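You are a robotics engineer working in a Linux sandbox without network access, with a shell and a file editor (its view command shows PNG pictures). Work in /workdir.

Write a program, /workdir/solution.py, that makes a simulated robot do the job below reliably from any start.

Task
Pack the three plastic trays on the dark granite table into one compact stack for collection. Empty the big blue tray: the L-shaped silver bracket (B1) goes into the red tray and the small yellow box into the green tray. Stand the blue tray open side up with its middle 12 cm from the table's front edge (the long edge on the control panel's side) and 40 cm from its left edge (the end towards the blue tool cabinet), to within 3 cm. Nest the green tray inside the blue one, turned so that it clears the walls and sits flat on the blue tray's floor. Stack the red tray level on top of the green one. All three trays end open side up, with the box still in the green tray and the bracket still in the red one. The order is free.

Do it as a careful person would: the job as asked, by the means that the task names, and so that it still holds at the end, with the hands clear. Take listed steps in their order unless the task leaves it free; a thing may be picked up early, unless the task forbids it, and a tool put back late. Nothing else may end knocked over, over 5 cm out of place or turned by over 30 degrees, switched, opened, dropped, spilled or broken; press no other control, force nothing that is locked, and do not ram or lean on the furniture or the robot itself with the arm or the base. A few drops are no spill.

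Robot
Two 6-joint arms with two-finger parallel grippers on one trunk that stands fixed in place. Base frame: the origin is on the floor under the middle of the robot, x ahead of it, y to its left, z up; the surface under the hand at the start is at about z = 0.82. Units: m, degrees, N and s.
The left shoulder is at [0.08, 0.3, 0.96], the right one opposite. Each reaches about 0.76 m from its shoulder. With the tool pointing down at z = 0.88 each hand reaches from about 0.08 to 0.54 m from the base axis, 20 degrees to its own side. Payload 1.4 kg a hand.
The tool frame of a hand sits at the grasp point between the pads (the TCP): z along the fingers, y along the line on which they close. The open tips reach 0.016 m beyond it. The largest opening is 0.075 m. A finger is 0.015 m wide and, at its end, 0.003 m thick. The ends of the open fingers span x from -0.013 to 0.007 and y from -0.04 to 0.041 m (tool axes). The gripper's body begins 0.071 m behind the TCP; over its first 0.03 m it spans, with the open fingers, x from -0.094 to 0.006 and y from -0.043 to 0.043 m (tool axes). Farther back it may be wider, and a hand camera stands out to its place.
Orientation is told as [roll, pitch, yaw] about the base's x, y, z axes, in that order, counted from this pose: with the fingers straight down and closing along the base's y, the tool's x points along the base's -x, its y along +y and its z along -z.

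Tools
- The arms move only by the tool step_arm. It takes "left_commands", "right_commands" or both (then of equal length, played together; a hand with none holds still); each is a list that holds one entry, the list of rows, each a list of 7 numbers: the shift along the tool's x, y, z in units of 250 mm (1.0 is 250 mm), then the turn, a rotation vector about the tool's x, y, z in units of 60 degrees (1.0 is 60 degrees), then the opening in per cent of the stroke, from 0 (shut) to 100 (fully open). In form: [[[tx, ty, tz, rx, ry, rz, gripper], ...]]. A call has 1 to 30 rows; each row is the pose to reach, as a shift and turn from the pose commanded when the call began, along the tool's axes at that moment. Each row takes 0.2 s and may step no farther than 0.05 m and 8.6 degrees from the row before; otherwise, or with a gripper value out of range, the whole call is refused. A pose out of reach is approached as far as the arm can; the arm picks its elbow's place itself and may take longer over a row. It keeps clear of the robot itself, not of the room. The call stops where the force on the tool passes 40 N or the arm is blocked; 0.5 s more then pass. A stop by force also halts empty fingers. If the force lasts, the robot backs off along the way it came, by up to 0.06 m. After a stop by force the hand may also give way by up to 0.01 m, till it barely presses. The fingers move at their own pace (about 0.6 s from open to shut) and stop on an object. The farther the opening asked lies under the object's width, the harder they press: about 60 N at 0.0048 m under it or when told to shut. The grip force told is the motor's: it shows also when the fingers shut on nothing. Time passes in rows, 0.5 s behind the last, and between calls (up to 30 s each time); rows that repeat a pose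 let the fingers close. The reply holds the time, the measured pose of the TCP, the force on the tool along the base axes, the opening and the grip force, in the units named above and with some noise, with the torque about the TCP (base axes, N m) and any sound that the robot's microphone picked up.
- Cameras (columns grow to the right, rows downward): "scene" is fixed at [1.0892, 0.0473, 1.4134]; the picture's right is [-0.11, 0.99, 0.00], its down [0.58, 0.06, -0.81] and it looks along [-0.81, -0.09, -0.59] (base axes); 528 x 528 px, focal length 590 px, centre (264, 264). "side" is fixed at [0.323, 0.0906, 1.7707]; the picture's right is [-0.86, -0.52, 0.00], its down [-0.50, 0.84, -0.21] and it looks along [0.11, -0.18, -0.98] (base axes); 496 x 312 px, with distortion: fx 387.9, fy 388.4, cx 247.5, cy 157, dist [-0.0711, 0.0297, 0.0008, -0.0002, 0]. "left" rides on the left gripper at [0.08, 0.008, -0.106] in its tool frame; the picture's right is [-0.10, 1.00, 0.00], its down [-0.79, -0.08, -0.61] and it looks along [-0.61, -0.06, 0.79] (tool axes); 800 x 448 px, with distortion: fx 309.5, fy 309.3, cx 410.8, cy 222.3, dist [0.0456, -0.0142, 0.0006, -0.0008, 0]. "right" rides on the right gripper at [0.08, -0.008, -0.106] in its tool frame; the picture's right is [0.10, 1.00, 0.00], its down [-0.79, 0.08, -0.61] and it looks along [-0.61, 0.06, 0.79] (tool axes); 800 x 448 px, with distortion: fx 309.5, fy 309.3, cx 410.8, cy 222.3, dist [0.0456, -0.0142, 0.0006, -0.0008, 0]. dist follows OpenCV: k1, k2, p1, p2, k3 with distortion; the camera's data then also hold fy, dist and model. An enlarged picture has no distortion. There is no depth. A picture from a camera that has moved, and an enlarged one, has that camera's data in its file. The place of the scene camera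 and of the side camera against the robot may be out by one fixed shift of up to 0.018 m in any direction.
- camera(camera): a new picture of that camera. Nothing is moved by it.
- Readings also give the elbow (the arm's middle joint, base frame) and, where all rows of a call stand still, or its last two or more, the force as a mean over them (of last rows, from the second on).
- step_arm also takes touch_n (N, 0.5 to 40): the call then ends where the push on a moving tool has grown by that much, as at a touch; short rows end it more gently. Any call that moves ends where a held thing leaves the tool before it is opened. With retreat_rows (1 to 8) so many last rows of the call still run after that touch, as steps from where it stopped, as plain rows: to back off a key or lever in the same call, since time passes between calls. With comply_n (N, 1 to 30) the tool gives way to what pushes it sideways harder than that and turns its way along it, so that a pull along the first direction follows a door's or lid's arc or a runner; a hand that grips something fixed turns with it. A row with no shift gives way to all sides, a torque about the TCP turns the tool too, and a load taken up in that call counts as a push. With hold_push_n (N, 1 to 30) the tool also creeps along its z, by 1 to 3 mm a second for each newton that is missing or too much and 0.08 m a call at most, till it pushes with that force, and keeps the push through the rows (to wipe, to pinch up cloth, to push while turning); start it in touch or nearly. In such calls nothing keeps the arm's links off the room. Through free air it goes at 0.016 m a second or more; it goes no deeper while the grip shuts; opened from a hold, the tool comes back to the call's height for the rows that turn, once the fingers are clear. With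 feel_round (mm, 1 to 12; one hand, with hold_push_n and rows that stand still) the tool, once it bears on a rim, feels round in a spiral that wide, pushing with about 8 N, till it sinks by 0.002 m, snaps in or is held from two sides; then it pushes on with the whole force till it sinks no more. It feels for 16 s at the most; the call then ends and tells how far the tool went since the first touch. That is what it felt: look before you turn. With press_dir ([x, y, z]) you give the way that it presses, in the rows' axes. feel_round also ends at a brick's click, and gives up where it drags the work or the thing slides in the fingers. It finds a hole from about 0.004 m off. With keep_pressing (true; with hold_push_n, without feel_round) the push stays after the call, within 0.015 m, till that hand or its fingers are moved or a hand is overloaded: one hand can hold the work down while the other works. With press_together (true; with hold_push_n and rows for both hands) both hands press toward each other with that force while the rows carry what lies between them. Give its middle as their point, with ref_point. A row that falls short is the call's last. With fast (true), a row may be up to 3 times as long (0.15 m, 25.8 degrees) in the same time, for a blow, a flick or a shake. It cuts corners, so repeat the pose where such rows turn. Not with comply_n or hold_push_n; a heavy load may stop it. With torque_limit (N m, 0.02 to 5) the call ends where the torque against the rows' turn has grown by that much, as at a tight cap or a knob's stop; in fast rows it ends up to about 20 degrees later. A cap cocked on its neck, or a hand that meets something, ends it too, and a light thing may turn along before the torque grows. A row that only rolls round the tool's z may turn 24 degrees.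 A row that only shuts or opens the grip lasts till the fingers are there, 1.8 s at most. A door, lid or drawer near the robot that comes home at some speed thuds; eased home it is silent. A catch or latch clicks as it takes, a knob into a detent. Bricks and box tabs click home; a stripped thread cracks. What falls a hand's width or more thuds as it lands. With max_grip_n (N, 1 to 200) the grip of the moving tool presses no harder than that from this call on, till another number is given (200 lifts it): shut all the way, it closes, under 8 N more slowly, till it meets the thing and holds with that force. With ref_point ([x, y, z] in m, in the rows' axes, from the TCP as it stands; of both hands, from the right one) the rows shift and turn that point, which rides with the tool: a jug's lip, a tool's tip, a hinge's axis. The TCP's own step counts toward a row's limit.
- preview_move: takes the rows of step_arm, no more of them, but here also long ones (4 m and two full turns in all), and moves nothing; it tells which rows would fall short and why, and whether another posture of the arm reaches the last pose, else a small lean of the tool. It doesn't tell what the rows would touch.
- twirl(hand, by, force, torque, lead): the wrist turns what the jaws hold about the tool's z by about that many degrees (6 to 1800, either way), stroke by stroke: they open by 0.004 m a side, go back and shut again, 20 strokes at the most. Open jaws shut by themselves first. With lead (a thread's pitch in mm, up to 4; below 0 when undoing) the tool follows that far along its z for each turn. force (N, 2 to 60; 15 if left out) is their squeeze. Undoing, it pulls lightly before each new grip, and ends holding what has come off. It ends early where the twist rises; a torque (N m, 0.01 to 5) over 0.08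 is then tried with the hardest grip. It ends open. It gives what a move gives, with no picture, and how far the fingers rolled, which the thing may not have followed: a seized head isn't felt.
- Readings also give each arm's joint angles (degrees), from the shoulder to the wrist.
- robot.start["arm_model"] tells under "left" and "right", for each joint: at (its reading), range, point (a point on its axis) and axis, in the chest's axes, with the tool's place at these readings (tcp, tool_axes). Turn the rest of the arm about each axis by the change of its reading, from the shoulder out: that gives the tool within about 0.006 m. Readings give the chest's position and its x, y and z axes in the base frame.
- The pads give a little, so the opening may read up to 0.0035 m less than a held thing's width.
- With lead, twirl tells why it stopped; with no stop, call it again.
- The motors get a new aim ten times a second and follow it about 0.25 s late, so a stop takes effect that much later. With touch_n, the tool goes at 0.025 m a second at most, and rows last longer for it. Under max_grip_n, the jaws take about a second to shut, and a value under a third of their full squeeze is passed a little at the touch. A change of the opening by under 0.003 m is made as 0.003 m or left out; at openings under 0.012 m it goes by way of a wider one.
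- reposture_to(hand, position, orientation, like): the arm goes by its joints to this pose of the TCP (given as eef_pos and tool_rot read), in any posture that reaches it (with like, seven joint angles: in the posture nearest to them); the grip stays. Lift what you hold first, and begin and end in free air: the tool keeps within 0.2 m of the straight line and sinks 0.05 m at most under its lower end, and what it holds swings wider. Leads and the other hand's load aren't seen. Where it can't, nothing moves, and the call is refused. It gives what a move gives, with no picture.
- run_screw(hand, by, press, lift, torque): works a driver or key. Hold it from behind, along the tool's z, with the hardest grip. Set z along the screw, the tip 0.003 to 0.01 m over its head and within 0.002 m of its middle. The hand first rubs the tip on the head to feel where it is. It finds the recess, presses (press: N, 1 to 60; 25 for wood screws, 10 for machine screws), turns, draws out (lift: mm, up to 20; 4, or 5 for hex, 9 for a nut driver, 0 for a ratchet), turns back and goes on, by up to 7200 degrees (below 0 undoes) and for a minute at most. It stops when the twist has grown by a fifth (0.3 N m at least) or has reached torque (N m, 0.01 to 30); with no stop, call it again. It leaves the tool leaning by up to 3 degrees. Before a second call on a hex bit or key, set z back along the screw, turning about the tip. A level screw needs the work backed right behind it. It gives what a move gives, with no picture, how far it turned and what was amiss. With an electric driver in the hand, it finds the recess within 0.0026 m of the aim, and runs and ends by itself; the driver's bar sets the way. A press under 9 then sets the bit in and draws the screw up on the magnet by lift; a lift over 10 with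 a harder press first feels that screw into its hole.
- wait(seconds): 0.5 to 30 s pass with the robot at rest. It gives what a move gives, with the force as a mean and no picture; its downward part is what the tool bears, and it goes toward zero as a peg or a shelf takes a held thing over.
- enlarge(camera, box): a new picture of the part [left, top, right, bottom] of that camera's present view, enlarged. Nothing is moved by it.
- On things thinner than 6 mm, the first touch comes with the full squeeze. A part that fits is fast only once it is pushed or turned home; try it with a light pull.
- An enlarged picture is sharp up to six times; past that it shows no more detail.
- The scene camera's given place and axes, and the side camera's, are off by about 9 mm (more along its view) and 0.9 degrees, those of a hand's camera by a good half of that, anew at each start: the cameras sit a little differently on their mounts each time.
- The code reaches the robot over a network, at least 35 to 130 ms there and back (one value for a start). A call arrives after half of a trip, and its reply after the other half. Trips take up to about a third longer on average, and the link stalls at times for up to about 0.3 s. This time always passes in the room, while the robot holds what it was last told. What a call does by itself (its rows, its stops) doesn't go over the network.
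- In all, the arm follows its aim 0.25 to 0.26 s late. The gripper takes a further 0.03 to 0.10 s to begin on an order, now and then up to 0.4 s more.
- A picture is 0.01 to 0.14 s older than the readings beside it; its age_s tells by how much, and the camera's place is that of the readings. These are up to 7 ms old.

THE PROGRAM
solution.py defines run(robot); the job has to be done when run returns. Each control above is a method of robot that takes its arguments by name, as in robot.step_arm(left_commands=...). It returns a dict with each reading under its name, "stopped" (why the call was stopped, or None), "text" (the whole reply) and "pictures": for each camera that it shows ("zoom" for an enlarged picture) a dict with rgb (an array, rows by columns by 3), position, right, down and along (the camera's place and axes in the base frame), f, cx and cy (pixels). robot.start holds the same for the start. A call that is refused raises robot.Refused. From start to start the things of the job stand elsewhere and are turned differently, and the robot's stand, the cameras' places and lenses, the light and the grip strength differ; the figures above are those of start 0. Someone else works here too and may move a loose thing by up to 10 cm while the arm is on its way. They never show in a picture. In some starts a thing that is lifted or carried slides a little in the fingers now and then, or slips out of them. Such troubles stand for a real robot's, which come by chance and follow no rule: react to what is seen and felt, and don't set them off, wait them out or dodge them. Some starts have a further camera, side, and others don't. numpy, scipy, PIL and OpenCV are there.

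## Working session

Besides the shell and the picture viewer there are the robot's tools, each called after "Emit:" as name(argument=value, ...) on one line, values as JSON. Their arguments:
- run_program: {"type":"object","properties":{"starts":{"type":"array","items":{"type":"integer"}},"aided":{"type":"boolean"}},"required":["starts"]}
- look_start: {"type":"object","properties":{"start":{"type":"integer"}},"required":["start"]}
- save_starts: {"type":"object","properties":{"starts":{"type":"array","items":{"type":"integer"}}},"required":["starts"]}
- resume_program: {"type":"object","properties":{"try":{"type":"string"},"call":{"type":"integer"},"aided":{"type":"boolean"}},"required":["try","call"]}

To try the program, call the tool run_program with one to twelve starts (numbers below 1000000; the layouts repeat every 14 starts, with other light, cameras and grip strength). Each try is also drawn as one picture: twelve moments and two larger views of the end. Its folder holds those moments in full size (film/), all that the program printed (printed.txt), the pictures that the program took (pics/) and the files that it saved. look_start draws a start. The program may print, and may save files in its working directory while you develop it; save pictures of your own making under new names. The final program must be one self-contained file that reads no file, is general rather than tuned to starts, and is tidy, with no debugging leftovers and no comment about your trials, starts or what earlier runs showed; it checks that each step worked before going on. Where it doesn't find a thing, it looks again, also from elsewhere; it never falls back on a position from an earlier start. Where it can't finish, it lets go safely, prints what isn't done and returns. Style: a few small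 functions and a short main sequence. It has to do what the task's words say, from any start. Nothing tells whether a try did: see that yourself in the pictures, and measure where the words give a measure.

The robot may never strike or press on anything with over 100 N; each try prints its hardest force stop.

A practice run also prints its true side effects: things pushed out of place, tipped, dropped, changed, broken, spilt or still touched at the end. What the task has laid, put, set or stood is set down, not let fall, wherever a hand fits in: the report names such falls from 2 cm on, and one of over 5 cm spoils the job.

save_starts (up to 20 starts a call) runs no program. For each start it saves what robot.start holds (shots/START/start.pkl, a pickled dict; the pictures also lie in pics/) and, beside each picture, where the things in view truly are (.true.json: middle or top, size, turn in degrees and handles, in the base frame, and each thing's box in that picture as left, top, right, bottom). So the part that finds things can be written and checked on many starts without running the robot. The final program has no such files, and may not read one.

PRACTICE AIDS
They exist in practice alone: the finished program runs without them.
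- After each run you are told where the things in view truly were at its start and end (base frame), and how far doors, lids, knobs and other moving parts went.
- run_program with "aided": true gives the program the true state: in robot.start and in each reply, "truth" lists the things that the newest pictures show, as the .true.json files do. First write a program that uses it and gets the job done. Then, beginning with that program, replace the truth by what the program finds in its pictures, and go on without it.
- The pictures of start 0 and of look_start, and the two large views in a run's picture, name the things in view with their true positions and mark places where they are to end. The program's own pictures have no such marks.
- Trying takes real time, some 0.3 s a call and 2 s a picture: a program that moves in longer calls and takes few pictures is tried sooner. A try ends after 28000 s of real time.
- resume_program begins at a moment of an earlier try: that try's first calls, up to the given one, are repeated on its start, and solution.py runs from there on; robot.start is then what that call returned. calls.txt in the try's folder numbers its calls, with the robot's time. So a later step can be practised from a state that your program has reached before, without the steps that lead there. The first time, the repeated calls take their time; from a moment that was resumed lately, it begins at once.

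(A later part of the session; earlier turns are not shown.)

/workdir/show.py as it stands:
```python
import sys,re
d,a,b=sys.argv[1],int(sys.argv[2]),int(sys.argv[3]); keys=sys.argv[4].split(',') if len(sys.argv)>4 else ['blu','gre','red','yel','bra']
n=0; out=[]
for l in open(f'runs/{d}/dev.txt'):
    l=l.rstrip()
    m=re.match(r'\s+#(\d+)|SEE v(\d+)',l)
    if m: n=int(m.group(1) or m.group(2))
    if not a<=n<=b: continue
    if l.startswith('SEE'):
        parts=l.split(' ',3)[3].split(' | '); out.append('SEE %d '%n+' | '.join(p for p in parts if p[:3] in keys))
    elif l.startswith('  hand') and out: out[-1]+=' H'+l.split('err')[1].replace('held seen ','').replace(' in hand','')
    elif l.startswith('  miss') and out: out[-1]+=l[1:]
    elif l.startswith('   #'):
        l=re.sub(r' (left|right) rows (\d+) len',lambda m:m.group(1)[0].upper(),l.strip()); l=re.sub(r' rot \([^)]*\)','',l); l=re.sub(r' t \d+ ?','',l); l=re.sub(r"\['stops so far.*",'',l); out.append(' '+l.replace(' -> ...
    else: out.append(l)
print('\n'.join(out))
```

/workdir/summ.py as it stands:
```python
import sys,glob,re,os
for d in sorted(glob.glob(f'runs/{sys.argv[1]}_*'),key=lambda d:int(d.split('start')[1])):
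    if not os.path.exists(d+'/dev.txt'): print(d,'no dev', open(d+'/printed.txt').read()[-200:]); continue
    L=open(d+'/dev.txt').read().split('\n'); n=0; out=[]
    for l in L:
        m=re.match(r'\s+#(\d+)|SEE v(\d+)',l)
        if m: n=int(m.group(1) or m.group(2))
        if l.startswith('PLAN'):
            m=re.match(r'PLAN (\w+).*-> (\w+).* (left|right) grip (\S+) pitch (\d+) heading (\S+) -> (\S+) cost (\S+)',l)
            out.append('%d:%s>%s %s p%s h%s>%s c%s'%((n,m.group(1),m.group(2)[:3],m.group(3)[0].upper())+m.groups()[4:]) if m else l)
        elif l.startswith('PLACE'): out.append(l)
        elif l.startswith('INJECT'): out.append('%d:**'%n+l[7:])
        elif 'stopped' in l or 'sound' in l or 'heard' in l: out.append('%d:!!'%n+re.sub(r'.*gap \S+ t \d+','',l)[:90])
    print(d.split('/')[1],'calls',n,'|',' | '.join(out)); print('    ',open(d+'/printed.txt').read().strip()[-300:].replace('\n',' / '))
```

Emit:
run_program(starts=[0,1,3,4,5,6,8,9], aided=true)

```text
start 0: the program ran to its end; ended at 631 s after 362 calls; force stops 0; side effects: none; picture: runs/021_start0/film.png
truly, at the start (base frame, m): angle bracket middle [0.606, 0.075, 0.831], turned -90.0 degrees; reject tray middle [0.486, 0.229, 0.837], turned -9.0 degrees; stylus box middle [0.603, -0.015, 0.832], turned 0.0 degrees; pass tray middle [0.466, -0.227, 0.837], turned -148.0 degrees; incoming tray middle [0.573, 0.047, 0.834], turned -90.0 degrees; granite table middle [1.0, -0.43, 0.755], turned -90.0 degrees; program dial middle [0.69, -0.294, 0.852], turned to 0.0 degrees (shut 0.0, open 150.0); speed dial middle [0.69, -0.228, 0.852], turned to 75.0 degrees (shut 0.0, open 150.0); minus y key middle [0.696, -0.378, 0.847], slid to -0.0 (shut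 0.0, open 0.003); minus x key middle [0.726, -0.348, 0.847], slid to -0.0 (shut 0.0, open 0.003); plus x key middle [0.726, -0.408, 0.847], slid to -0.0 (shut 0.0, open 0.003); back light switch middle [0.756, -0.29, 0.846], turned to -11.0 degrees (shut -11.0, open 11.0); dome light switch middle [0.756, -0.255, 0.846], turned to -11.0 degrees (shut -11.0, open 11.0); plus y key middle [0.756, -0.378, 0.847], slid to -0.0 (shut 0.0, open 0.003); ring light switch middle [0.756, -0.22, 0.846], turned to 11.0 degrees (shut -11.0, open 11.0); run key middle [0.704, -0.54, 0.847], slid to -0.0 (shut 0.0, open 0.003)
truly, at the end (base frame, m): angle bracket middle [0.51, -0.003, 0.886], turned -176.0 degrees; reject tray middle [0.519, 0.004, 0.876], turned 1.0 degrees; stylus box middle [0.513, 0.006, 0.839], turned -90.0 degrees; pass tray middle [0.516, 0.005, 0.841], turned -89.0 degrees; incoming tray middle [0.516, 0.004, 0.834], turned -89.0 degrees; granite table middle [1.0, -0.43, 0.755], turned -90.0 degrees; program dial middle [0.69, -0.294, 0.852], turned to 0.0 degrees (shut 0.0, open 150.0); minus y key middle [0.696, -0.378, 0.847], slid to -0.0 (shut 0.0, open 0.003); down key middle [0.704, -0.454, 0.847], slid to -0.0 (shut 0.0, open 0.003); speed dial middle [0.69, -0.228, 0.852], turned to 75.0 degrees (shut 0.0, open 150.0); minus x key middle [0.726, -0.348, 0.847], slid to -0.0 (shut 0.0, open 0.003); plus x key middle [0.726, -0.408, 0.847], slid to -0.0 (shut 0.0, open 0.003); park key middle [0.704, -0.5, 0.847], slid to -0.0 (shut 0.0, open 0.003); run key middle [0.704, -0.54, 0.847], slid to -0.0 (shut 0.0, open 0.003); plus y key middle [0.756, -0.378, 0.847], slid to -0.0 (shut 0.0, open 0.003); up key middle [0.751, -0.454, 0.847],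 slid to -0.0 (shut 0.0, open 0.003)
truly, parts that move: program dial turns from 0 (shut) to 150 (open) degrees: 0 at the start, 0 to 0 on the way, 0 at the end; speed dial turns from 0 (shut) to 150 (open) degrees: 75 at the start, 75 to 75 on the way, 75 at the end; minus y key slides from 0 (shut) to 3 (open) mm: -0 at the start, -0 to -0 on the way, -0 at the end; minus x key slides from 0 (shut) to 3 (open) mm: -0 at the start, -0 to -0 on the way, -0 at the end; plus x key slides from 0 (shut) to 3 (open) mm: -0 at the start, -0 to -0 on the way, -0 at the end; back light switch turns from -11 (shut) to 11 (open) degrees: -11 at the start, -11 to -11 on the way, -11 at the end; dome light switch turns from -11 (shut) to 11 (open) degrees: -11 at the start, -11 to -11 on the way, -11 at the end; plus y key slides from 0 (shut) to 3 (open) mm: -0 at the start, -0 to -0 on the way, -0 at the end
The trays are stacked, with the box in the green one and the bracket in the red one.

start 1: the program ran to its end; ended at 305 s after 200 calls; force stops 0; side effects: none; picture: runs/021_start1/film.png
truly, at the start (base frame, m): angle bracket middle [0.579, -0.063, 0.831], turned -90.0 degrees; reject tray middle [0.52, 0.172, 0.837], turned -131.0 degrees; stylus box middle [0.576, -0.153, 0.832], turned 0.0 degrees; pass tray middle [0.449, -0.338, 0.837], turned 16.0 degrees; incoming tray middle [0.546, -0.091, 0.834], turned -90.0 degrees; granite table middle [0.95, -0.48, 0.755], turned -90.0 degrees; speed dial middle [0.64, -0.278, 0.852], turned to 75.0 degrees (shut 0.0, open 150.0); program dial middle [0.64, -0.344, 0.852], turned to 0.0 degrees (shut 0.0, open 150.0); minus y key middle [0.646, -0.428, 0.847], slid to -0.0 (shut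 0.0, open 0.003); minus x key middle [0.676, -0.398, 0.847], slid to -0.0 (shut 0.0, open 0.003); dome light switch middle [0.706, -0.305, 0.846], turned to -11.0 degrees (shut -11.0, open 11.0); back light switch middle [0.706, -0.34, 0.846], turned to -11.0 degrees (shut -11.0, open 11.0); ring light switch middle [0.706, -0.27, 0.846], turned to 11.0 degrees (shut -11.0, open 11.0); plus x key middle [0.676, -0.458, 0.847], slid to -0.0 (shut 0.0, open 0.003); down key middle [0.654, -0.504, 0.847], slid to -0.0 (shut 0.0, open 0.003); plus y key middle [0.706, -0.428, 0.847], slid to -0.0 (shut 0.0, open 0.003)
truly, at the end (base frame, m): angle bracket middle [0.464, 0.063, 0.827], turned -36.0 degrees; reject tray middle [0.462, 0.188, 0.837], turned -90.0 degrees; stylus box middle [0.468, -0.202, 0.831], turned 57.0 degrees; pass tray middle [0.449, -0.338, 0.837], turned 16.0 degrees; incoming tray middle [0.462, -0.046, 0.834], turned -90.0 degrees; granite table middle [0.95, -0.48, 0.755], turned -90.0 degrees; program dial middle [0.64, -0.344, 0.852], turned to 0.0 degrees (shut 0.0, open 150.0); speed dial middle [0.64, -0.278, 0.852], turned to 75.0 degrees (shut 0.0, open 150.0); minus y key middle [0.646, -0.428, 0.847], slid to -0.0 (shut 0.0, open 0.003); minus x key middle [0.676, -0.398, 0.847], slid to -0.0 (shut 0.0, open 0.003); down key middle [0.654, -0.504, 0.847], slid to -0.0 (shut 0.0, open 0.003); plus x key middle [0.676, -0.458, 0.847], slid to -0.0 (shut 0.0, open 0.003); back light switch middle [0.706, -0.34, 0.846], turned to -11.0 degrees (shut -11.0, open 11.0); park key middle [0.654, -0.55, 0.847], slid to -0.0 (shut 0.0, open 0.003); dome light switch middle [0.706, -0.305, 0.846], turned to -11.0 degrees (shut -11.0, open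 11.0); plus y key middle [0.706, -0.428, 0.847], slid to -0.0 (shut 0.0, open 0.003)
truly, parts that move: speed dial turns from 0 (shut) to 150 (open) degrees: 75 at the start, 75 to 75 on the way, 75 at the end; program dial turns from 0 (shut) to 150 (open) degrees: 0 at the start, 0 to 0 on the way, 0 at the end; minus y key slides from 0 (shut) to 3 (open) mm: -0 at the start, -0 to -0 on the way, -0 at the end; minus x key slides from 0 (shut) to 3 (open) mm: -0 at the start, -0 to -0 on the way, -0 at the end; dome light switch turns from -11 (shut) to 11 (open) degrees: -11 at the start, -11 to -11 on the way, -11 at the end; back light switch turns from -11 (shut) to 11 (open) degrees: -11 at the start, -11 to -11 on the way, -11 at the end; ring light switch turns from -11 (shut) to 11 (open) degrees: 11 at the start, 11 to 11 on the way, 11 at the end; plus x key slides from 0 (shut) to 3 (open) mm: -0 at the start, -0 to -0 on the way, -0 at the end
meError('repeats')
                             ^^^^^^^^^^^^^^^^^^^^^^^^^^^^^
RuntimeError: repeats

start 3: the program ran to its end; ended at 618 s after 356 calls; force stops 0; side effects: none; picture: runs/021_start3/film.png
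truly, at the start (base frame, m): angle bracket middle [0.624, 0.011, 0.831], turned -90.0 degrees; reject tray middle [0.493, 0.28, 0.837], turned 39.0 degrees; stylus box middle [0.621, -0.079, 0.832], turned 0.0 degrees; pass tray middle [0.487, -0.226, 0.837], turned -33.0 degrees; incoming tray middle [0.591, -0.017, 0.834], turned -90.0 degrees; granite table middle [0.95, -0.43, 0.755], turned -90.0 degrees; program dial middle [0.64, -0.294, 0.852], turned to 0.0 degrees (shut 0.0, open 150.0); speed dial middle [0.64, -0.228, 0.852], turned to 75.0 degrees (shut 0.0, open 150.0); minus y key middle [0.646, -0.378, 0.847], slid to -0.0 (shut 0.0, open 0.003); minus x key middle [0.676, -0.348, 0.847], slid to -0.0 (shut 0.0, open 0.003); down key middle [0.654, -0.454, 0.847], slid to -0.0 (shut 0.0, open 0.003); plus x key middle [0.676, -0.408, 0.847], slid to -0.0 (shut 0.0, open 0.003); back light switch middle [0.706, -0.29, 0.846], turned to -11.0 degrees (shut -11.0, open 11.0); dome light switch middle [0.706, -0.255, 0.846], turned to -11.0 degrees (shut -11.0, open 11.0); plus y key middle [0.706, -0.378, 0.847], slid to -0.0 (shut 0.0, open 0.003); ring light switch middle [0.706, -0.22, 0.846], turned to 11.0 degrees (shut -11.0, open 11.0)
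truly, at the end (base frame, m): angle bracket middle [0.453, 0.008, 0.87], turned -47.0 degrees; reject tray middle [0.466, -0.004, 0.876], turned -2.0 degrees; stylus box middle [0.468, 0.012, 0.836], turned -135.0 degrees; pass tray middle [0.465, -0.001, 0.841], turned -92.0 degrees; incoming tray middle [0.464, -0.001, 0.834], turned -91.0 degrees; granite table middle [0.95, -0.43, 0.755], turned -90.0 degrees; minus y key middle [0.646, -0.378, 0.847], slid to -0.0 (shut 0.0, open 0.003); program dial middle [0.64, -0.294, 0.852], turned to 0.0 degrees (shut 0.0, open 150.0); down key middle [0.654, -0.454, 0.847], slid to -0.0 (shut 0.0, open 0.003); park key middle [0.654, -0.5, 0.847], slid to -0.0 (shut 0.0, open 0.003); plus x key middle [0.676, -0.408, 0.847], slid to -0.0 (shut 0.0, open 0.003); speed dial middle [0.64, -0.228, 0.852], turned to 75.0 degrees (shut 0.0, open 150.0); minus x key middle [0.676, -0.348, 0.847], slid to -0.0 (shut 0.0, open 0.003); run key middle [0.654, -0.54, 0.847], slid to -0.0 (shut 0.0, open 0.003); plus y key middle [0.706, -0.378, 0.847], slid to -0.0 (shut 0.0, open 0.003); up key middle [0.701, -0.454, 0.847], slid to -0.0 (shut 0.0, open 0.003)
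truly, parts that move: program dial turns from 0 (shut) to 150 (open) degrees: 0 at the start, 0 to 0 on the way, 0 at the end; speed dial turns from 0 (shut) to 150 (open) degrees: 75 at the start, 75 to 75 on the way, 75 at the end; minus y key slides from 0 (shut) to 3 (open) mm: -0 at the start, -0 to -0 on the way, -0 at the end; minus x key slides from 0 (shut) to 3 (open) mm: -0 at the start, -0 to -0 on the way, -0 at the end; down key slides from 0 (shut) to 3 (open) mm: -0 at the start, -0 to -0 on the way, -0 at the end; plus x key slides from 0 (shut) to 3 (open) mm: -0 at the start, -0 to -0 on the way, -0 at the end; back light switch turns from -11 (shut) to 11 (open) degrees: -11 at the start, -11 to -11 on the way, -11 at the end; dome light switch turns from -11 (shut) to 11 (open) degrees: -11 at the start, -11 to -11 on the way, -11 at the end
The trays are stacked, with the box in the green one and the bracket in the red one.

start 4: the program ran to its end; ended at 726 s after 402 calls; force stops 0; side effects: none; picture: runs/021_start4/film.png
truly, at the start (base frame, m): angle bracket middle [0.63, -0.027, 0.831], turned -90.0 degrees; reject tray middle [0.551, 0.176, 0.837], turned 65.0 degrees; stylus box middle [0.627, -0.117, 0.832], turned 0.0 degrees; pass tray middle [0.509, -0.337, 0.837], turned 38.0 degrees; incoming tray middle [0.597, -0.055, 0.834], turned -90.0 degrees; granite table middle [1.0, -0.48, 0.755], turned -90.0 degrees; speed dial middle [0.69, -0.278, 0.852], turned to 75.0 degrees (shut 0.0, open 150.0); program dial middle [0.69, -0.344, 0.852], turned to 0.0 degrees (shut 0.0, open 150.0); minus y key middle [0.696, -0.428, 0.847], slid to -0.0 (shut 0.0, open 0.003); minus x key middle [0.726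, -0.398, 0.847], slid to -0.0 (shut 0.0, open 0.003); dome light switch middle [0.756, -0.305, 0.846], turned to -11.0 degrees (shut -11.0, open 11.0); ring light switch middle [0.756, -0.27, 0.846], turned to 11.0 degrees (shut -11.0, open 11.0); back light switch middle [0.756, -0.34, 0.846], turned to -11.0 degrees (shut -11.0, open 11.0); plus x key middle [0.726, -0.458, 0.847], slid to -0.0 (shut 0.0, open 0.003); down key middle [0.704, -0.504, 0.847], slid to -0.0 (shut 0.0, open 0.003); plus y key middle [0.756, -0.428, 0.847], slid to -0.0 (shut 0.0, open 0.003)
truly, at the end (base frame, m): angle bracket middle [0.508, -0.056, 0.87], turned 179.0 degrees; reject tray middle [0.512, -0.044, 0.876], turned 0.0 degrees; stylus box middle [0.515, -0.042, 0.836], turned 45.0 degrees; pass tray middle [0.513, -0.042, 0.841], turned 91.0 degrees; incoming tray middle [0.511, -0.039, 0.834], turned -89.0 degrees; granite table middle [1.0, -0.48, 0.755], turned -90.0 degrees; program dial middle [0.69, -0.344, 0.852], turned to 0.0 degrees (shut 0.0, open 150.0); minus y key middle [0.696, -0.428, 0.847], slid to -0.0 (shut 0.0, open 0.003); speed dial middle [0.69, -0.278, 0.852], turned to 75.0 degrees (shut 0.0, open 150.0); down key middle [0.704, -0.504, 0.847], slid to -0.0 (shut 0.0, open 0.003); minus x key middle [0.726, -0.398, 0.847], slid to -0.0 (shut 0.0, open 0.003); plus x key middle [0.726, -0.458, 0.847], slid to -0.0 (shut 0.0, open 0.003); park key middle [0.704, -0.55, 0.847], slid to -0.0 (shut 0.0, open 0.003); back light switch middle [0.756, -0.34, 0.846], turned to -11.0 degrees (shut -11.0, open 11.0); plus y key middle [0.756, -0.428, 0.847], slid to -0.0 (shut 0.0, open 0.003)
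truly, parts that move: speed dial turns from 0 (shut) to 150 (open) degrees: 75 at the start, 75 to 75 on the way, 75 at the end; program dial turns from 0 (shut) to 150 (open) degrees: 0 at the start, 0 to 0 on the way, 0 at the end; minus y key slides from 0 (shut) to 3 (open) mm: -0 at the start, -0 to -0 on the way, -0 at the end; minus x key slides from 0 (shut) to 3 (open) mm: -0 at the start, -0 to -0 on the way, -0 at the end; dome light switch turns from -11 (shut) to 11 (open) degrees: -11 at the start, -11 to -11 on the way, -11 at the end; ring light switch turns from -11 (shut) to 11 (open) degrees: 11 at the start, 11 to 11 on the way, 11 at the end; back light switch turns from -11 (shut) to 11 (open) degrees: -11 at the start, -11 to -11 on the way, -11 at the end; plus x key slides from 0 (shut) to 3 (open) mm: -0 at the start, -0 to -0 on the way, -0 at the end
The trays are stacked, with the box in the green one and the bracket in the red one.

start 5: the program ran to its end; ended at 277 s after 142 calls; force stops 0; side effects: none; picture: runs/021_start5/film.png
truly, at the start (base frame, m): angle bracket middle [0.578, 0.076, 0.831], turned -90.0 degrees; reject tray middle [0.463, 0.262, 0.837], turned -129.0 degrees; stylus box middle [0.575, -0.014, 0.832], turned 0.0 degrees; pass tray middle [0.437, -0.248, 0.837], turned -44.0 degrees; incoming tray middle [0.545, 0.048, 0.834], turned -90.0 degrees; granite table middle [0.95, -0.38, 0.755], turned -90.0 degrees; program dial middle [0.64, -0.244, 0.852], turned to 0.0 degrees (shut 0.0, open 150.0); minus y key middle [0.646, -0.328, 0.847], slid to -0.0 (shut 0.0, open 0.003); speed dial middle [0.64, -0.178, 0.852], turned to 75.0 degrees (shut 0.0, open 150.0); down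 key middle [0.654, -0.404, 0.847], slid to -0.0 (shut 0.0, open 0.003); minus x key middle [0.676, -0.298, 0.847], slid to -0.0 (shut 0.0, open 0.003); plus x key middle [0.676, -0.358, 0.847], slid to -0.0 (shut 0.0, open 0.003); park key middle [0.654, -0.45, 0.847], slid to -0.0 (shut 0.0, open 0.003); plus y key middle [0.706, -0.328, 0.847], slid to -0.0 (shut 0.0, open 0.003); back light switch middle [0.706, -0.24, 0.846], turned to -11.0 degrees (shut -11.0, open 11.0); run key middle [0.654, -0.49, 0.847], slid to -0.0 (shut 0.0, open 0.003)
truly, at the end (base frame, m): angle bracket middle [0.497, 0.174, 0.834], turned -110.0 degrees; reject tray middle [0.463, 0.262, 0.837], turned -129.0 degrees; stylus box middle [0.494, -0.019, 0.832], turned 0.0 degrees; pass tray middle [0.437, -0.248, 0.837], turned -44.0 degrees; incoming tray middle [0.463, 0.04, 0.834], turned -90.0 degrees; granite table middle [0.95, -0.38, 0.755], turned -90.0 degrees; minus y key middle [0.646, -0.328, 0.847], slid to -0.0 (shut 0.0, open 0.003); down key middle [0.654, -0.404, 0.847], slid to -0.0 (shut 0.0, open 0.003); park key middle [0.654, -0.45, 0.847], slid to -0.0 (shut 0.0, open 0.003); program dial middle [0.64, -0.244, 0.852], turned to 0.0 degrees (shut 0.0, open 150.0); run key middle [0.654, -0.49, 0.847], slid to -0.0 (shut 0.0, open 0.003); plus x key middle [0.676, -0.358, 0.847], slid to -0.0 (shut 0.0, open 0.003); minus x key middle [0.676, -0.298, 0.847], slid to -0.0 (shut 0.0, open 0.003); speed dial middle [0.64, -0.178, 0.852], turned to 75.0 degrees (shut 0.0, open 150.0); up key middle [0.701, -0.404, 0.847], slid to -0.0 (shut 0.0, open 0.003); zero key middle [0.701, -0.45, 0.847], slid to -0.0 (shut 0.0, open 0.003)
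truly, parts that move: program dial turns from 0 (shut) to 150 (open) degrees: 0 at the start, 0 to 0 on the way, 0 at the end; minus y key slides from 0 (shut) to 3 (open) mm: -0 at the start, -0 to -0 on the way, -0 at the end; speed dial turns from 0 (shut) to 150 (open) degrees: 75 at the start, 75 to 75 on the way, 75 at the end; down key slides from 0 (shut) to 3 (open) mm: -0 at the start, -0 to -0 on the way, -0 at the end; minus x key slides from 0 (shut) to 3 (open) mm: -0 at the start, -0 to -0 on the way, -0 at the end; plus x key slides from 0 (shut) to 3 (open) mm: -0 at the start, -0 to -0 on the way, -0 at the end; park key slides from 0 (shut) to 3 (open) mm: -0 at the start, -0 to -0 on the way, -0 at the end; plus y key slides from 0 (shut) to 3 (open) mm: -0 at the start, -0 to -0 on the way, -0 at the end
Stopped: the bracket was not found. Not in place: bracket, yellow box, green tray, red tray.

start 6: the program ran to its end; ended at 634 s after 350 calls; force stops 0; side effects: none; picture: runs/021_start6/film.png
truly, at the start (base frame, m): angle bracket middle [0.632, -0.025, 0.831], turned -90.0 degrees; reject tray middle [0.499, 0.166, 0.837], turned 124.0 degrees; stylus box middle [0.629, -0.115, 0.832], turned 0.0 degrees; pass tray middle [0.518, -0.331, 0.837], turned 20.0 degrees; incoming tray middle [0.599, -0.053, 0.834], turned -90.0 degrees; granite table middle [0.95, -0.48, 0.755], turned -90.0 degrees; speed dial middle [0.64, -0.278, 0.852], turned to 75.0 degrees (shut 0.0, open 150.0); program dial middle [0.64, -0.344, 0.852], turned to 0.0 degrees (shut 0.0, open 150.0); minus y key middle [0.646, -0.428, 0.847], slid to -0.0 (shut 0.0, open 0.003); minus x key middle [0.676, -0.398, 0.847], slid to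 -0.0 (shut 0.0, open 0.003); dome light switch middle [0.706, -0.305, 0.846], turned to -11.0 degrees (shut -11.0, open 11.0); back light switch middle [0.706, -0.34, 0.846], turned to -11.0 degrees (shut -11.0, open 11.0); ring light switch middle [0.706, -0.27, 0.846], turned to 11.0 degrees (shut -11.0, open 11.0); plus x key middle [0.676, -0.458, 0.847], slid to -0.0 (shut 0.0, open 0.003); down key middle [0.654, -0.504, 0.847], slid to -0.0 (shut 0.0, open 0.003); plus y key middle [0.706, -0.428, 0.847], slid to -0.0 (shut 0.0, open 0.003)
truly, at the end (base frame, m): angle bracket middle [0.457, 0.137, 0.831], turned -89.0 degrees; reject tray middle [0.484, 0.156, 0.837], turned 123.0 degrees; stylus box middle [0.54, -0.231, 0.831], turned 40.0 degrees; pass tray middle [0.518, -0.331, 0.837], turned 20.0 degrees; incoming tray middle [0.462, -0.047, 0.834], turned -90.0 degrees; granite table middle [0.95, -0.48, 0.755], turned -90.0 degrees; program dial middle [0.64, -0.344, 0.852], turned to 0.0 degrees (shut 0.0, open 150.0); minus y key middle [0.646, -0.428, 0.847], slid to -0.0 (shut 0.0, open 0.003); speed dial middle [0.64, -0.278, 0.852], turned to 75.0 degrees (shut 0.0, open 150.0); minus x key middle [0.676, -0.398, 0.847], slid to -0.0 (shut 0.0, open 0.003); down key middle [0.654, -0.504, 0.847], slid to -0.0 (shut 0.0, open 0.003); plus x key middle [0.676, -0.458, 0.847], slid to -0.0 (shut 0.0, open 0.003); park key middle [0.654, -0.55, 0.847], slid to -0.0 (shut 0.0, open 0.003); back light switch middle [0.706, -0.34, 0.846], turned to -11.0 degrees (shut -11.0, open 11.0); plus y key middle [0.706, -0.428, 0.847], slid to -0.0 (shut 0.0, open 0.003); dome light switch middle [0.706, -0.305, 0.846], turned to -11.0 degrees (shut -11.0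, open 11.0)
truly, parts that move: speed dial turns from 0 (shut) to 150 (open) degrees: 75 at the start, 75 to 75 on the way, 75 at the end; program dial turns from 0 (shut) to 150 (open) degrees: 0 at the start, 0 to 0 on the way, 0 at the end; minus y key slides from 0 (shut) to 3 (open) mm: -0 at the start, -0 to -0 on the way, -0 at the end; minus x key slides from 0 (shut) to 3 (open) mm: -0 at the start, -0 to -0 on the way, -0 at the end; dome light switch turns from -11 (shut) to 11 (open) degrees: -11 at the start, -11 to -11 on the way, -11 at the end; back light switch turns from -11 (shut) to 11 (open) degrees: -11 at the start, -11 to -11 on the way, -11 at the end; ring light switch turns from -11 (shut) to 11 (open) degrees: 11 at the start, 11 to 11 on the way, 11 at the end; plus x key slides from 0 (shut) to 3 (open) mm: -0 at the start, -0 to -0 on the way, -0 at the end
meError('repeats')
                             ^^^^^^^^^^^^^^^^^^^^^^^^^^^^^
RuntimeError: repeats

start 8: the program ran to its end; ended at 718 s after 406 calls; force stops 0; side effects: none; picture: runs/021_start8/film.png
truly, at the start (base frame, m): angle bracket middle [0.621, 0.002, 0.831], turned -90.0 degrees; reject tray middle [0.474, 0.158, 0.837], turned -17.0 degrees; stylus box middle [0.618, -0.088, 0.832], turned 0.0 degrees; pass tray middle [0.535, -0.336, 0.837], turned 13.0 degrees; incoming tray middle [0.588, -0.026, 0.834], turned -90.0 degrees; granite table middle [1.0, -0.48, 0.755], turned -90.0 degrees; speed dial middle [0.69, -0.278, 0.852], turned to 75.0 degrees (shut 0.0, open 150.0); program dial middle [0.69, -0.344, 0.852], turned to 0.0 degrees (shut 0.0, open 150.0); minus y key middle [0.696, -0.428, 0.847], slid to -0.0 (shut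 0.0, open 0.003); minus x key middle [0.726, -0.398, 0.847], slid to -0.0 (shut 0.0, open 0.003); dome light switch middle [0.756, -0.305, 0.846], turned to -11.0 degrees (shut -11.0, open 11.0); ring light switch middle [0.756, -0.27, 0.846], turned to 11.0 degrees (shut -11.0, open 11.0); back light switch middle [0.756, -0.34, 0.846], turned to -11.0 degrees (shut -11.0, open 11.0); plus x key middle [0.726, -0.458, 0.847], slid to -0.0 (shut 0.0, open 0.003); down key middle [0.704, -0.504, 0.847], slid to -0.0 (shut 0.0, open 0.003); plus y key middle [0.756, -0.428, 0.847], slid to -0.0 (shut 0.0, open 0.003)
truly, at the end (base frame, m): angle bracket middle [0.512, -0.056, 0.87], turned 96.0 degrees; reject tray middle [0.516, -0.047, 0.876], turned 0.0 degrees; stylus box middle [0.503, -0.029, 0.836], turned 116.0 degrees; pass tray middle [0.514, -0.045, 0.841], turned 90.0 degrees; incoming tray middle [0.515, -0.047, 0.834], turned -91.0 degrees; granite table middle [1.0, -0.48, 0.755], turned -90.0 degrees; program dial middle [0.69, -0.344, 0.852], turned to 0.0 degrees (shut 0.0, open 150.0); minus y key middle [0.696, -0.428, 0.847], slid to -0.0 (shut 0.0, open 0.003); speed dial middle [0.69, -0.278, 0.852], turned to 75.0 degrees (shut 0.0, open 150.0); minus x key middle [0.726, -0.398, 0.847], slid to -0.0 (shut 0.0, open 0.003); down key middle [0.704, -0.504, 0.847], slid to -0.0 (shut 0.0, open 0.003); plus x key middle [0.726, -0.458, 0.847], slid to -0.0 (shut 0.0, open 0.003); park key middle [0.704, -0.55, 0.847], slid to -0.0 (shut 0.0, open 0.003); back light switch middle [0.756, -0.34, 0.846], turned to -11.0 degrees (shut -11.0, open 11.0); plus y key middle [0.756, -0.428, 0.847], slid to -0.0 (shut 0.0, open 0.003); dome light switch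 middle [0.756, -0.305, 0.846], turned to -11.0 degrees (shut -11.0, open 11.0)
truly, parts that move: speed dial turns from 0 (shut) to 150 (open) degrees: 75 at the start, 75 to 75 on the way, 75 at the end; program dial turns from 0 (shut) to 150 (open) degrees: 0 at the start, 0 to 0 on the way, 0 at the end; minus y key slides from 0 (shut) to 3 (open) mm: -0 at the start, -0 to -0 on the way, -0 at the end; minus x key slides from 0 (shut) to 3 (open) mm: -0 at the start, -0 to -0 on the way, -0 at the end; dome light switch turns from -11 (shut) to 11 (open) degrees: -11 at the start, -11 to -11 on the way, -11 at the end; ring light switch turns from -11 (shut) to 11 (open) degrees: 11 at the start, 11 to 11 on the way, 11 at the end; back light switch turns from -11 (shut) to 11 (open) degrees: -11 at the start, -11 to -11 on the way, -11 at the end; plus x key slides from 0 (shut) to 3 (open) mm: -0 at the start, -0 to -0 on the way, -0 at the end
The trays are stacked, with the box in the green one and the bracket in the red one.

start 9: the program ran to its end; ended at 861 s after 533 calls; force stops 1, the hardest at 40 N; side effects: none; picture: runs/021_start9/film.png
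truly, at the start (base frame, m): angle bracket middle [0.604, 0.083, 0.831], turned -90.0 degrees; reject tray middle [0.518, 0.272, 0.837], turned -157.0 degrees; stylus box middle [0.601, -0.007, 0.832], turned 0.0 degrees; pass tray middle [0.46, -0.193, 0.837], turned 14.0 degrees; incoming tray middle [0.571, 0.055, 0.834], turned -90.0 degrees; granite table middle [0.95, -0.43, 0.755], turned -90.0 degrees; program dial middle [0.64, -0.294, 0.852], turned to 0.0 degrees (shut 0.0, open 150.0); speed dial middle [0.64, -0.228, 0.852], turned to 75.0 degrees (shut 0.0, open 150.0); minus y key middle [0.646, -0.378, 0.847], slid to -0.0 (shut 0.0, open 0.003); minus x key middle [0.676, -0.348, 0.847], slid to -0.0 (shut 0.0, open 0.003); plus x key middle [0.676, -0.408, 0.847], slid to -0.0 (shut 0.0, open 0.003); down key middle [0.654, -0.454, 0.847], slid to -0.0 (shut 0.0, open 0.003); back light switch middle [0.706, -0.29, 0.846], turned to -11.0 degrees (shut -11.0, open 11.0); dome light switch middle [0.706, -0.255, 0.846], turned to -11.0 degrees (shut -11.0, open 11.0); plus y key middle [0.706, -0.378, 0.847], slid to -0.0 (shut 0.0, open 0.003); ring light switch middle [0.706, -0.22, 0.846], turned to 11.0 degrees (shut -11.0, open 11.0)
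truly, at the end (base frame, m): angle bracket middle [0.461, -0.003, 0.87], turned -179.0 degrees; reject tray middle [0.465, 0.004, 0.876], turned -180.0 degrees; stylus box middle [0.466, 0.007, 0.836], turned 0.0 degrees; pass tray middle [0.464, 0.004, 0.841], turned 90.0 degrees; incoming tray middle [0.463, 0.001, 0.834], turned -90.0 degrees; granite table middle [0.95, -0.43, 0.755], turned -90.0 degrees; program dial middle [0.64, -0.294, 0.852], turned to 0.0 degrees (shut 0.0, open 150.0); minus y key middle [0.646, -0.378, 0.847], slid to -0.0 (shut 0.0, open 0.003); speed dial middle [0.64, -0.228, 0.852], turned to 75.0 degrees (shut 0.0, open 150.0); down key middle [0.654, -0.454, 0.847], slid to -0.0 (shut 0.0, open 0.003); minus x key middle [0.676, -0.348, 0.847], slid to -0.0 (shut 0.0, open 0.003); plus x key middle [0.676, -0.408, 0.847], slid to -0.0 (shut 0.0, open 0.003); park key middle [0.654, -0.5, 0.847], slid to -0.0 (shut 0.0, open 0.003); run key middle [0.654, -0.54, 0.847], slid to -0.0 (shut 0.0, open 0.003); plus y key middle [0.706, -0.378, 0.847], slid to -0.0 (shut 0.0, open 0.003); back light switch middle [0.706, -0.29, 0.846], turned to -11.0 degrees (shut -11.0, open 11.0)
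truly, parts that move: program dial turns from 0 (shut) to 150 (open) degrees: 0 at the start, 0 to 0 on the way, 0 at the end; speed dial turns from 0 (shut) to 150 (open) degrees: 75 at the start, 75 to 75 on the way, 75 at the end; minus y key slides from 0 (shut) to 3 (open) mm: -0 at the start, -0 to -0 on the way, -0 at the end; minus x key slides from 0 (shut) to 3 (open) mm: -0 at the start, -0 to -0 on the way, -0 at the end; plus x key slides from 0 (shut) to 3 (open) mm: -0 at the start, -0 to -0 on the way, -0 at the end; down key slides from 0 (shut) to 3 (open) mm: -0 at the start, -0 to -0 on the way, -0 at the end; back light switch turns from -11 (shut) to 11 (open) degrees: -11 at the start, -11 to -11 on the way, -11 at the end; dome light switch turns from -11 (shut) to 11 (open) degrees: -11 at the start, -11 to -11 on the way, -11 at the end
The trays are stacked, with the box in the green one and the bracket in the red one.
```

```bash
cd /workdir && for s in 0 1 3 4 5 6 8 9; do echo "$s: $(grep -a '^INJECT' runs/021_start$s/dev.txt | sed 's/INJECT //' | tr '\n' '|')"; done
```

```text
0: drop ket T90 z(0,60) blu-30|pinch@62 ket T90 z(0,60) blu-30 gap 15|end ket T180 z(4,19) red+30|drop box T0 z(4,20) blu+43|end box T0 z(4,20) blu+44|drop ket T139 z(0,51) red-30|pinch@134 ket T139 z(0,51) red-30 gap 0|end ket T180 z(0,15) red-29|drop ket T90 z(0,60) red-28|pinch@177 ket T90 z(0,60) red-28 gap 15|pinch@196 ket T90 z(4,50) red+46 gap 15|pinch@217 ket T90 z(4,50) red+45 gap 15|pinch@239 ket T90 z(4,50) red+47 gap 15|end ket T90 z(4,50) red+47|drop box T90 z(0,22) blu-32|end box T90 z(0,22) blu-32|
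1: drop ket T180 z(0,15) blu-15|end ket T180 z(0,15) blu-15|drop box T90 z(0,22) gre-24|end box T90 z(0,22) gre-23|drop box T90 z(0,22) blu-60|end box T90 z(0,22) blu-59|
3: drop ket T0 z(4,19) blu+26|pinch@61 ket T0 z(4,19) blu+27 gap 0|pinch@76 ket T0 z(4,19) blu+27 gap 0|pinch@91 ket T0 z(4,19) blu+27 gap 0|pinch@106 ket T0 z(4,19) blu+27 gap 0|end ket T0 z(4,19) blu+27|drop box T90 z(0,22) blu-24|end box T90 z(0,22) blu-23|drop ket T90 z(0,46) red-52|pinch@163 ket T90 z(0,46) red-52 gap 15|end ket T0 z(4,19) red+39|drop ket T38 z(-14,43) blu-30|pinch@206 ket T38 z(-14,43) blu-30 gap 0|end ket T0 z(0,15) blu-43|drop box T0 z(4,20) gre+50|end box T0 z(4,20) gre+50|drop ket T0 z(35,50) red+7|pinch@274 ket T0 z(35,50) red+7 gap 18|end ket T0 z(4,19) red+45|
4: drop ket T0 z(28,43) blu+10|pinch@60 ket T0 z(28,43) blu+10 gap 25|end ket T0 z(4,19) red+51|drop box T180 z(4,20) blu+47|end box T180 z(4,20) blu+48|drop ket T53 z(4,72) red+10|pinch@140 ket T53 z(4,72) red+10 gap 0|pinch@156 ket T53 z(4,72) red+10 gap 0|pinch@171 ket T43 z(4,46) red+15 gap 0|end ket T0 z(4,19) red+17|drop box T0 z(0,16) blu-46|pinch@216 box T0 z(0,16) blu-46 gap 0|pinch@231 box T0 z(0,16) blu-46 gap 0|pinch@248 box T0 z(0,16) blu-46 gap 0|pinch@264 box T0 z(0,16) blu-46 gap 0|end box T0 z(0,16) blu-46|drop ket T0 z(4,19) blu+32|end ket T0 z(4,19) blu+32|
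5: drop ket T90 z(-23,50) red-23|pinch@60 ket T90 z(-23,50) red-23 gap 1|pinch@74 ket T90 z(-23,50) red-24 gap 0|pinch@89 ket T90 z(-23,50) red-25 gap 0|pinch@104 ket T90 z(-23,50) red-27 gap 0|end ket T90 z(-23,50) red-27|
6: drop ket T24 z(4,48) blu+26|pinch@60 ket T24 z(4,48) blu+26 gap 22|pinch@84 ket T35 z(4,50) red+33 gap 0|end ket T0 z(4,19) red+36|drop box T90 z(0,22) gre-32|end box T90 z(0,22) gre-32|drop ket T43 z(4,56) red+19|pinch@147 ket T43 z(4,56) red+19 gap 17|end ket T0 z(4,19) red+50|drop ket T90 z(4,50) blu+34|pinch@191 ket T90 z(4,50) blu+34 gap 15|end ket T0 z(4,19) red+37|drop ket T90 z(-23,50) blu-8|pinch@240 ket T90 z(-23,50) blu-9 gap 14|pinch@261 ket T180 z(4,19) red+15 gap 0|pinch@276 ket T180 z(4,19) red+16 gap 0|pinch@291 ket T180 z(4,19) red+17 gap 0|end ket T180 z(4,19) red+17|
8: drop ket T8 z(28,52) blu-18|pinch@62 ket T8 z(28,52) blu-17 gap 37|pinch@89 ket T0 z(4,19) red+31 gap 0|pinch@105 ket T0 z(4,19) red+32 gap 0|pinch@120 ket T0 z(4,19) red+32 gap 0|end ket T0 z(4,19) red+32|drop box T0 z(0,16) gre-33|end box T0 z(0,16) gre-33|drop ket T180 z(4,19) red+45|pinch@177 ket T180 z(4,19) red+46 gap 0|end ket T180 z(4,19) red+45|drop ket T49 z(0,45) blu-11|pinch@219 ket T49 z(0,45) blu-11 gap 15|pinch@237 ket T90 z(4,64) red+29 gap 15|end ket T180 z(4,19) red+36|drop box T180 z(4,20) gre+47|end box T180 z(4,20) gre+47|drop ket T124 z(0,58) red-15|pinch@309 ket T124 z(0,58) red-15 gap 15|pinch@328 ket T63 z(4,64) red+14 gap 15|end ket T180 z(4,19) red+40|
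9: drop ket T39 z(0,50) blu-21|pinch@60 ket T39 z(0,50) blu-20 gap 0|end ket T0 z(0,15) red-48|drop box T180 z(0,16) blu-12|end box T180 z(0,16) blu-12|drop ket T90 z(-23,50) red-34|pinch@123 ket T90 z(-23,50) red-34 gap 0|end ket T0 z(0,15) red-43|drop ket T46 z(-16,46) red-32|pinch@163 ket T46 z(-16,46) red-32 gap 0|pinch@178 ket T0 z(0,15) red-45 gap 0|pinch@193 ket T0 z(0,15) red-45 gap 0|pinch@208 ket T0 z(0,15) red-45 gap 0|end ket T0 z(0,15) red-45|drop ket T56 z(-19,50) red-23|pinch@261 ket T56 z(-19,50) red-23 gap 0|pinch@276 ket T0 z(0,15) red-41 gap 0|pinch@291 ket T0 z(0,15) red-42 gap 0|pinch@306 ket T0 z(0,15) red-42 gap 0|end ket T0 z(0,15) red-42|
```

```bash
cd /workdir && python3 summ.py 021 | grep -a -E "start(1|6) " | sed 's/[0-9]*:\*\*[^|]*|//g' | cut -c1-1100; python3 show.py 021_start1 125 200 red,bra | grep -v '^ #' | cut -c1-170; python3 show.py 021_start6 305 330 gre,yel | cut -c1-170
```

```text
021_start1 calls 200 | PLACE (460,-45,820) 89.9 (0,5) | 12:blue>Non R p15 h0>-0 c10.2 | 34:bracket>red L p25 h-90>-41 c12.6 |   58:yellow>gre R p15 h0>-28 c11.4 |   PLAN bracket none | PLAN bracket none | 86:yellow>gre R p15 h83>-28 c15.2 |   PLAN bracket none | PLAN bracket none | 112:red>Non L p15 h-41>-0 c9.2 | PLAN bracket none | 135:red>Non L p15 h-0>-0 c8.2 | PLAN bracket none | 157:red>Non L p15 h-0>-0 c8.3 | PLAN bracket none | 179:red>Non L p15 h-0>-0 c8.2 | PLAN bracket none | 200:red>Non L p15 h-0>-0 c8.2
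021_start6 calls 350 | PLACE (463,-47,820) 89.8 (3,3) | 12:blue>Non R p25 h-0>-0 c11.7 | 34:bracket>red L p25 h-90>-11 c12.3 |     97:yellow>gre R p15 h1>-26 c12.2 |   121:bracket>red L p15 h8>-57 c11.5 |    164:bracket>red L p15 h-64>-9 c10.5 |    206:yellow>gre R p15 h40>-26 c12.5 | 214:bracket>red L p15 h-86>-56 c11.4 |       296:blue>Non R p15 h-4>-0 c9.0 | 318:yellow>gre R p15 h39>-26 c12.5 | 326:yellow>gre R p15 h40>-26 c12.5 | 334:yellow>gre R p15 h40>-26 c12.5 | 342:yellow>gre R p15 h40>-26 c12.5 | 350:yellow>gre R p15 h40>-26 c12.5
SEE 127 red*! (461,223,-1) 90 t1 e(1,-2,-0)-0 T0 | bra* (461,64,0) -37 t0 e(-3,1,0)-1 T180 H (0,7,-7) (3,4,-4) True (-60,0,27)
SEE 132 red* (461,226,0) 90 t0 e(1,1,0)-0 T0 | bra* (463,65,0) -37 t0 e(-1,2,0)-1 T180 H (1,12,-8) (3,4,-4)
SEE 134 red* (460,226,0) 90 t0 e(-0,1,0)-0 T0 | bra* (465,62,0) -35 t0 e(1,-1,0)1 T180
SEE 135 red (460,226,0) 90 t0 e(-0,1,0)-0 T0 | bra* (465,62,0) -35 t0 e(1,-1,0)1 T180
PLAN bracket none
PLAN red tray -> None left grip (61,4,32) pitch 15 heading -0 -> -0 cost 8.2 0.1s
SEE 137 red* (460,226,0) 90 t0 e(-0,1,0)-0 T0 | bra* (461,66,0) -37 t0 e(-3,3,0)-1 T180 H (-1,5,-8) (1,4,-3)
SEE 139 red* (460,226,0) 90 t0 e(-0,1,0)-0 T0 | bra* (462,68,0) -35 t0 e(-2,5,0)1 T180 H (-1,2,-7) (1,4,-3)
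SEE 141 red* (460,226,0) 90 t0 e(-0,1,0)-0 T0 | bra (462,68,0) -35 t0 e(-2,5,0)1 T180 H (-1,2,-6) (1,4,-3)
SEE 145 red*! (461,227,32) 90 t1 e(-0,0,3)-0 T1 | bra (462,68,0) -35 t0 e(-2,5,0)1 T180 H (-1,2,-6) (1,4,-3) True (61,1,28)
SEE 147 red*! (462,185,32) 90 t1 e(0,-5,3)-0 T1 | bra (462,68,0) -35 t0 e(-2,5,0)1 T180 H (-1,1,-5) (1,4,-3) True (61,1,28)
SEE 149 red*! (464,184,1) 90 t1 e(1,-5,0)0 T0 | bra (462,68,0) -35 t0 e(-2,5,0)1 T180 H (-1,2,-6) (2,5,-2) True (61,1,28)
SEE 154 red* (464,189,0) 90 t0 e(1,1,0)-0 T0 | bra* (462,65,0) -37 t0 e(-2,2,0)-1 T180 H (0,7,-8) (2,4,-3)
SEE 156 red* (463,189,0) 90 t0 e(-0,1,0)0 T0 | bra* (465,62,0) -35 t0 e(1,-1,0)1 T180
SEE 157 red* (463,189,0) 90 t0 e(0,1,0)-0 T0 | bra* (465,62,0) -35 t0 e(1,-1,0)1 T180
PLAN bracket none
PLAN red tray -> None left grip (61,4,32) pitch 15 heading -0 -> -0 cost 8.3 0.1s
SEE 159 red* (463,189,0) 90 t0 e(-0,1,0)-0 T0 | bra* (462,65,0) -37 t0 e(-2,2,0)-1 T180 H (-1,6,-9) (1,4,-3)
SEE 161 red* (463,189,0) 90 t0 e(-0,1,0)-0 T0 | bra* (462,67,0) -37 t0 e(-2,4,0)-1 T180 H (-1,3,-7) (1,4,-3)
SEE 163 red* (463,188,0) 90 t0 e(-0,0,0)-0 T0 | bra* (462,67,0) -35 t0 e(-2,4,0)1 T180 H (-1,4,-7) (1,4,-3)
SEE 167 red*! (465,188,19) 90 t1 e(0,-3,3)-1 T1 | bra (462,67,0) -35 t0 e(-2,4,0)1 T180 H (-1,3,-6) (1,4,-3) True (61,-1,28)
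SEE 169 red*! (461,223,19) 90 t1 e(1,0,3)0 T0 | bra (462,67,0) -35 t0 e(-2,4,0)1 T180 H (-1,3,-5) (1,4,-3) True (61,-1,27)
SEE 171 red*! (462,224,2) 89 t1 e(-0,1,2)-1 T1 | bra (462,67,0) -35 t0 e(-2,4,0)1 T180 H (-1,2,-5) (1,4,-3) True (61,-1,27)
SEE 176 red* (462,224,0) 90 t0 e(0,1,0)-0 T0 | bra* (463,66,0) -37 t0 e(-1,3,0)-1 T180 H (0,4,-7) (1,5,-3)
SEE 178 red* (461,224,0) 90 t0 e(-1,1,0)-0 T0 | bra* (465,62,0) -35 t0 e(1,-1,0)1 T180
SEE 179 red (461,224,0) 90 t0 e(-1,1,0)-0 T0 | bra* (465,62,0) -35 t0 e(1,-1,0)1 T180
PLAN bracket none
PLAN red tray -> None left grip (61,4,32) pitch 15 heading -0 -> -0 cost 8.2 0.1s
SEE 181 red* (461,224,0) 90 t0 e(-1,1,0)-0 T0 | bra* (462,65,0) -37 t0 e(-2,2,0)-1 T180 H (-0,5,-8) (0,4,-3)
SEE 183 red* (461,224,0) 90 t0 e(-1,1,0)-0 T0 | bra* (462,68,0) -35 t0 e(-2,5,0)1 T180 H (-1,2,-7) (1,4,-3)
SEE 185 red* (461,224,0) 90 t0 e(-1,1,0)-0 T0 | bra (462,68,0) -35 t0 e(-2,5,0)1 T180 H (-1,3,-6) (1,4,-3)
SEE 188 red*! (459,224,30) 90 t1 e(-0,0,2)-0 T1 | bra (462,68,0) -35 t0 e(-2,5,0)1 T180 H (-1,2,-6) (1,4,-3) True (61,-1,28)
SEE 190 red*! (462,185,32) 90 t1 e(-1,-5,3)-0 T1 | bra (462,68,0) -35 t0 e(-2,5,0)1 T180 H (-1,2,-5) (1,4,-3) True (61,-1,28)
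SEE 192 red*! (462,185,1) 90 t1 e(0,-3,0)-0 T0 | bra (462,68,0) -35 t0 e(-2,5,0)1 T180 H (-1,2,-5) (2,5,-3) True (61,-1,28)
SEE 197 red* (463,188,0) 90 t0 e(1,0,0)-0 T0 | bra* (462,65,0) -37 t0 e(-2,2,0)-1 T180 H (0,7,-8) (1,4,-3)
SEE 199 red* (462,188,0) 90 t0 e(-0,0,0)0 T0 | bra* (465,62,0) -35 t0 e(1,-1,0)1 T180
SEE 200 red* (462,188,0) 90 t0 e(0,0,0)-0 T0 | bra* (465,62,0) -35 t0 e(1,-1,0)1 T180
PLAN bracket none
PLAN red tray -> None left grip (61,4,32) pitch 15 heading -0 -> -0 cost 8.2 0.1s
Traceback (most recent call last):
  File "solution.py", line 1410, in run
    try: _run(Spy(robot))
         ~~~~^^^^^^^^^^^^
  File "solution.py", line 1299, in run
    pack(world)
    ~~~~^^^^^^^
  File "solution.py", line 1446, in pack
    COUNT.clear(); _pack(world)
                   ~~~~~^^^^^^^
  File "solution.py", line 1278, in pack
    move_thing(world, plan(world, steps[0]))
    ~~~~~~~~~~^^^^^^^^^^^^^^^^^^^^^^^^^^^^^^
  File "solution.py", line 1395, in move_thing
    if COUNT[way.thing] > 4: raise RuntimeError('repeats')
                             ^^^^^^^^^^^^^^^^^^^^^^^^^^^^^
RuntimeError: repeats

 #305R 7 g0(452,-158,868) F (3,2,-2) 2.4 miss (3,1,2)
SEE 306 gre* (519,-331,0) 19 t0 e(1,-0,0)-1 T0 | yel (542,-232,0) 41 t0 e(2,-1,-3)1 T90 H (1,1,-2) (-1,-1,2) True (-93,-2,23)
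 #307R 20 g0(456,-144,868) F (-3,-2,-1) 2.4 miss (-3,-3,-0)
SEE 308 gre* (519,-331,0) 19 t0 e(1,-0,0)-1 T0 | yel* (541,-233,0) 40 t0 e(1,-2,-3)-0 T90 H (2,-1,-1) (-2,-1,2) True (-93,-2,23)
 #309R 28 g0(459,-140,849) F (1,0,4) 2.4 miss (1,0,7)
SEE 310 gre* (519,-331,0) 19 t0 e(1,-0,0)-1 T0 | yel (541,-233,0) 40 t0 e(1,-2,-3)-0 T90 H (1,-0,0) (-1,-1,2) True (-93,-2,23)
 #311R 0 g36(461,-137,848) F (-2,-2,2) 27.4
 #312R 59 g36(461,-137,891) F (0,-0,-2) 27.4 miss (-0,1,-4)
 #313R 50 g36(422,-137,921) F (5,1,-0) 27.4 miss (2,-1,0)
SEE 315 gre* (519,-331,0) 19 t0 e(1,0,0)-1 T0 | yel* (544,-233,0) 38 t0 e(4,-2,-3)-2 T90 H (2,2,-2) (-1,-2,1)
 #316R 265 g100(358,-371,1031) F (-3,1,-3) 75.0 miss (-0,1,-1)
SEE 317 gre* (519,-331,0) 19 t0 e(1,-0,0)-1 T0 | yel* (542,-230,0) 38 t0 e(2,1,-3)-2 T90
SEE 318 gre (519,-331,0) 19 t0 e(1,-0,0)-1 T0 | yel* (543,-230,0) 39 t0 e(3,1,-3)-1 T90
PLAN yellow box -> green tray right grip (11,0,20) pitch 15 heading 39 -> -26 cost 12.5 0.3s
 #319R 229 g47(518,-249,928) F (-6,-1,-1) 35.0 miss (-1,1,4)
SEE 320 gre* (519,-331,0) 19 t0 e(1,-0,0)-1 T0 | yel (543,-230,0) 39 t0 e(3,1,-3)-1 T90 H (2,-1,-1) (-1,-0,2)
 #321R 56 g47(488,-276,958) F (7,1,1) 35.0 miss (1,-2,-0)
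SEE 323 gre* (519,-331,0) 19 t0 e(1,0,0)-1 T0 | yel* (546,-228,0) 39 t0 e(6,3,-3)-1 T90 H (2,1,-2) (-1,-0,2)
 #324R 177 g100(357,-372,1032) F (6,-1,2) 75.0 miss (-1,-1,0)
SEE 325 gre* (519,-331,0) 19 t0 e(1,-0,0)-1 T0 | yel* (543,-229,0) 39 t0 e(3,2,-3)-1 T90
SEE 326 gre (519,-331,0) 19 t0 e(1,-0,0)-1 T0 | yel* (543,-229,0) 40 t0 e(3,2,-3)-0 T90
PLAN yellow box -> green tray right grip (11,0,20) pitch 15 heading 40 -> -26 cost 12.5 0.3s
 #327R 234 g47(517,-250,923) F (-7,-0,-1) 35.0 miss (-1,-1,-1)
SEE 328 gre* (519,-331,0) 19 t0 e(1,-0,0)-1 T0 | yel (543,-229,0) 40 t0 e(3,2,-3)-0 T90 H (2,-1,-1) (-1,-0,2)
 #329R 56 g47(489,-275,951) F (5,2,2) 35.0 miss (2,0,-2)
```

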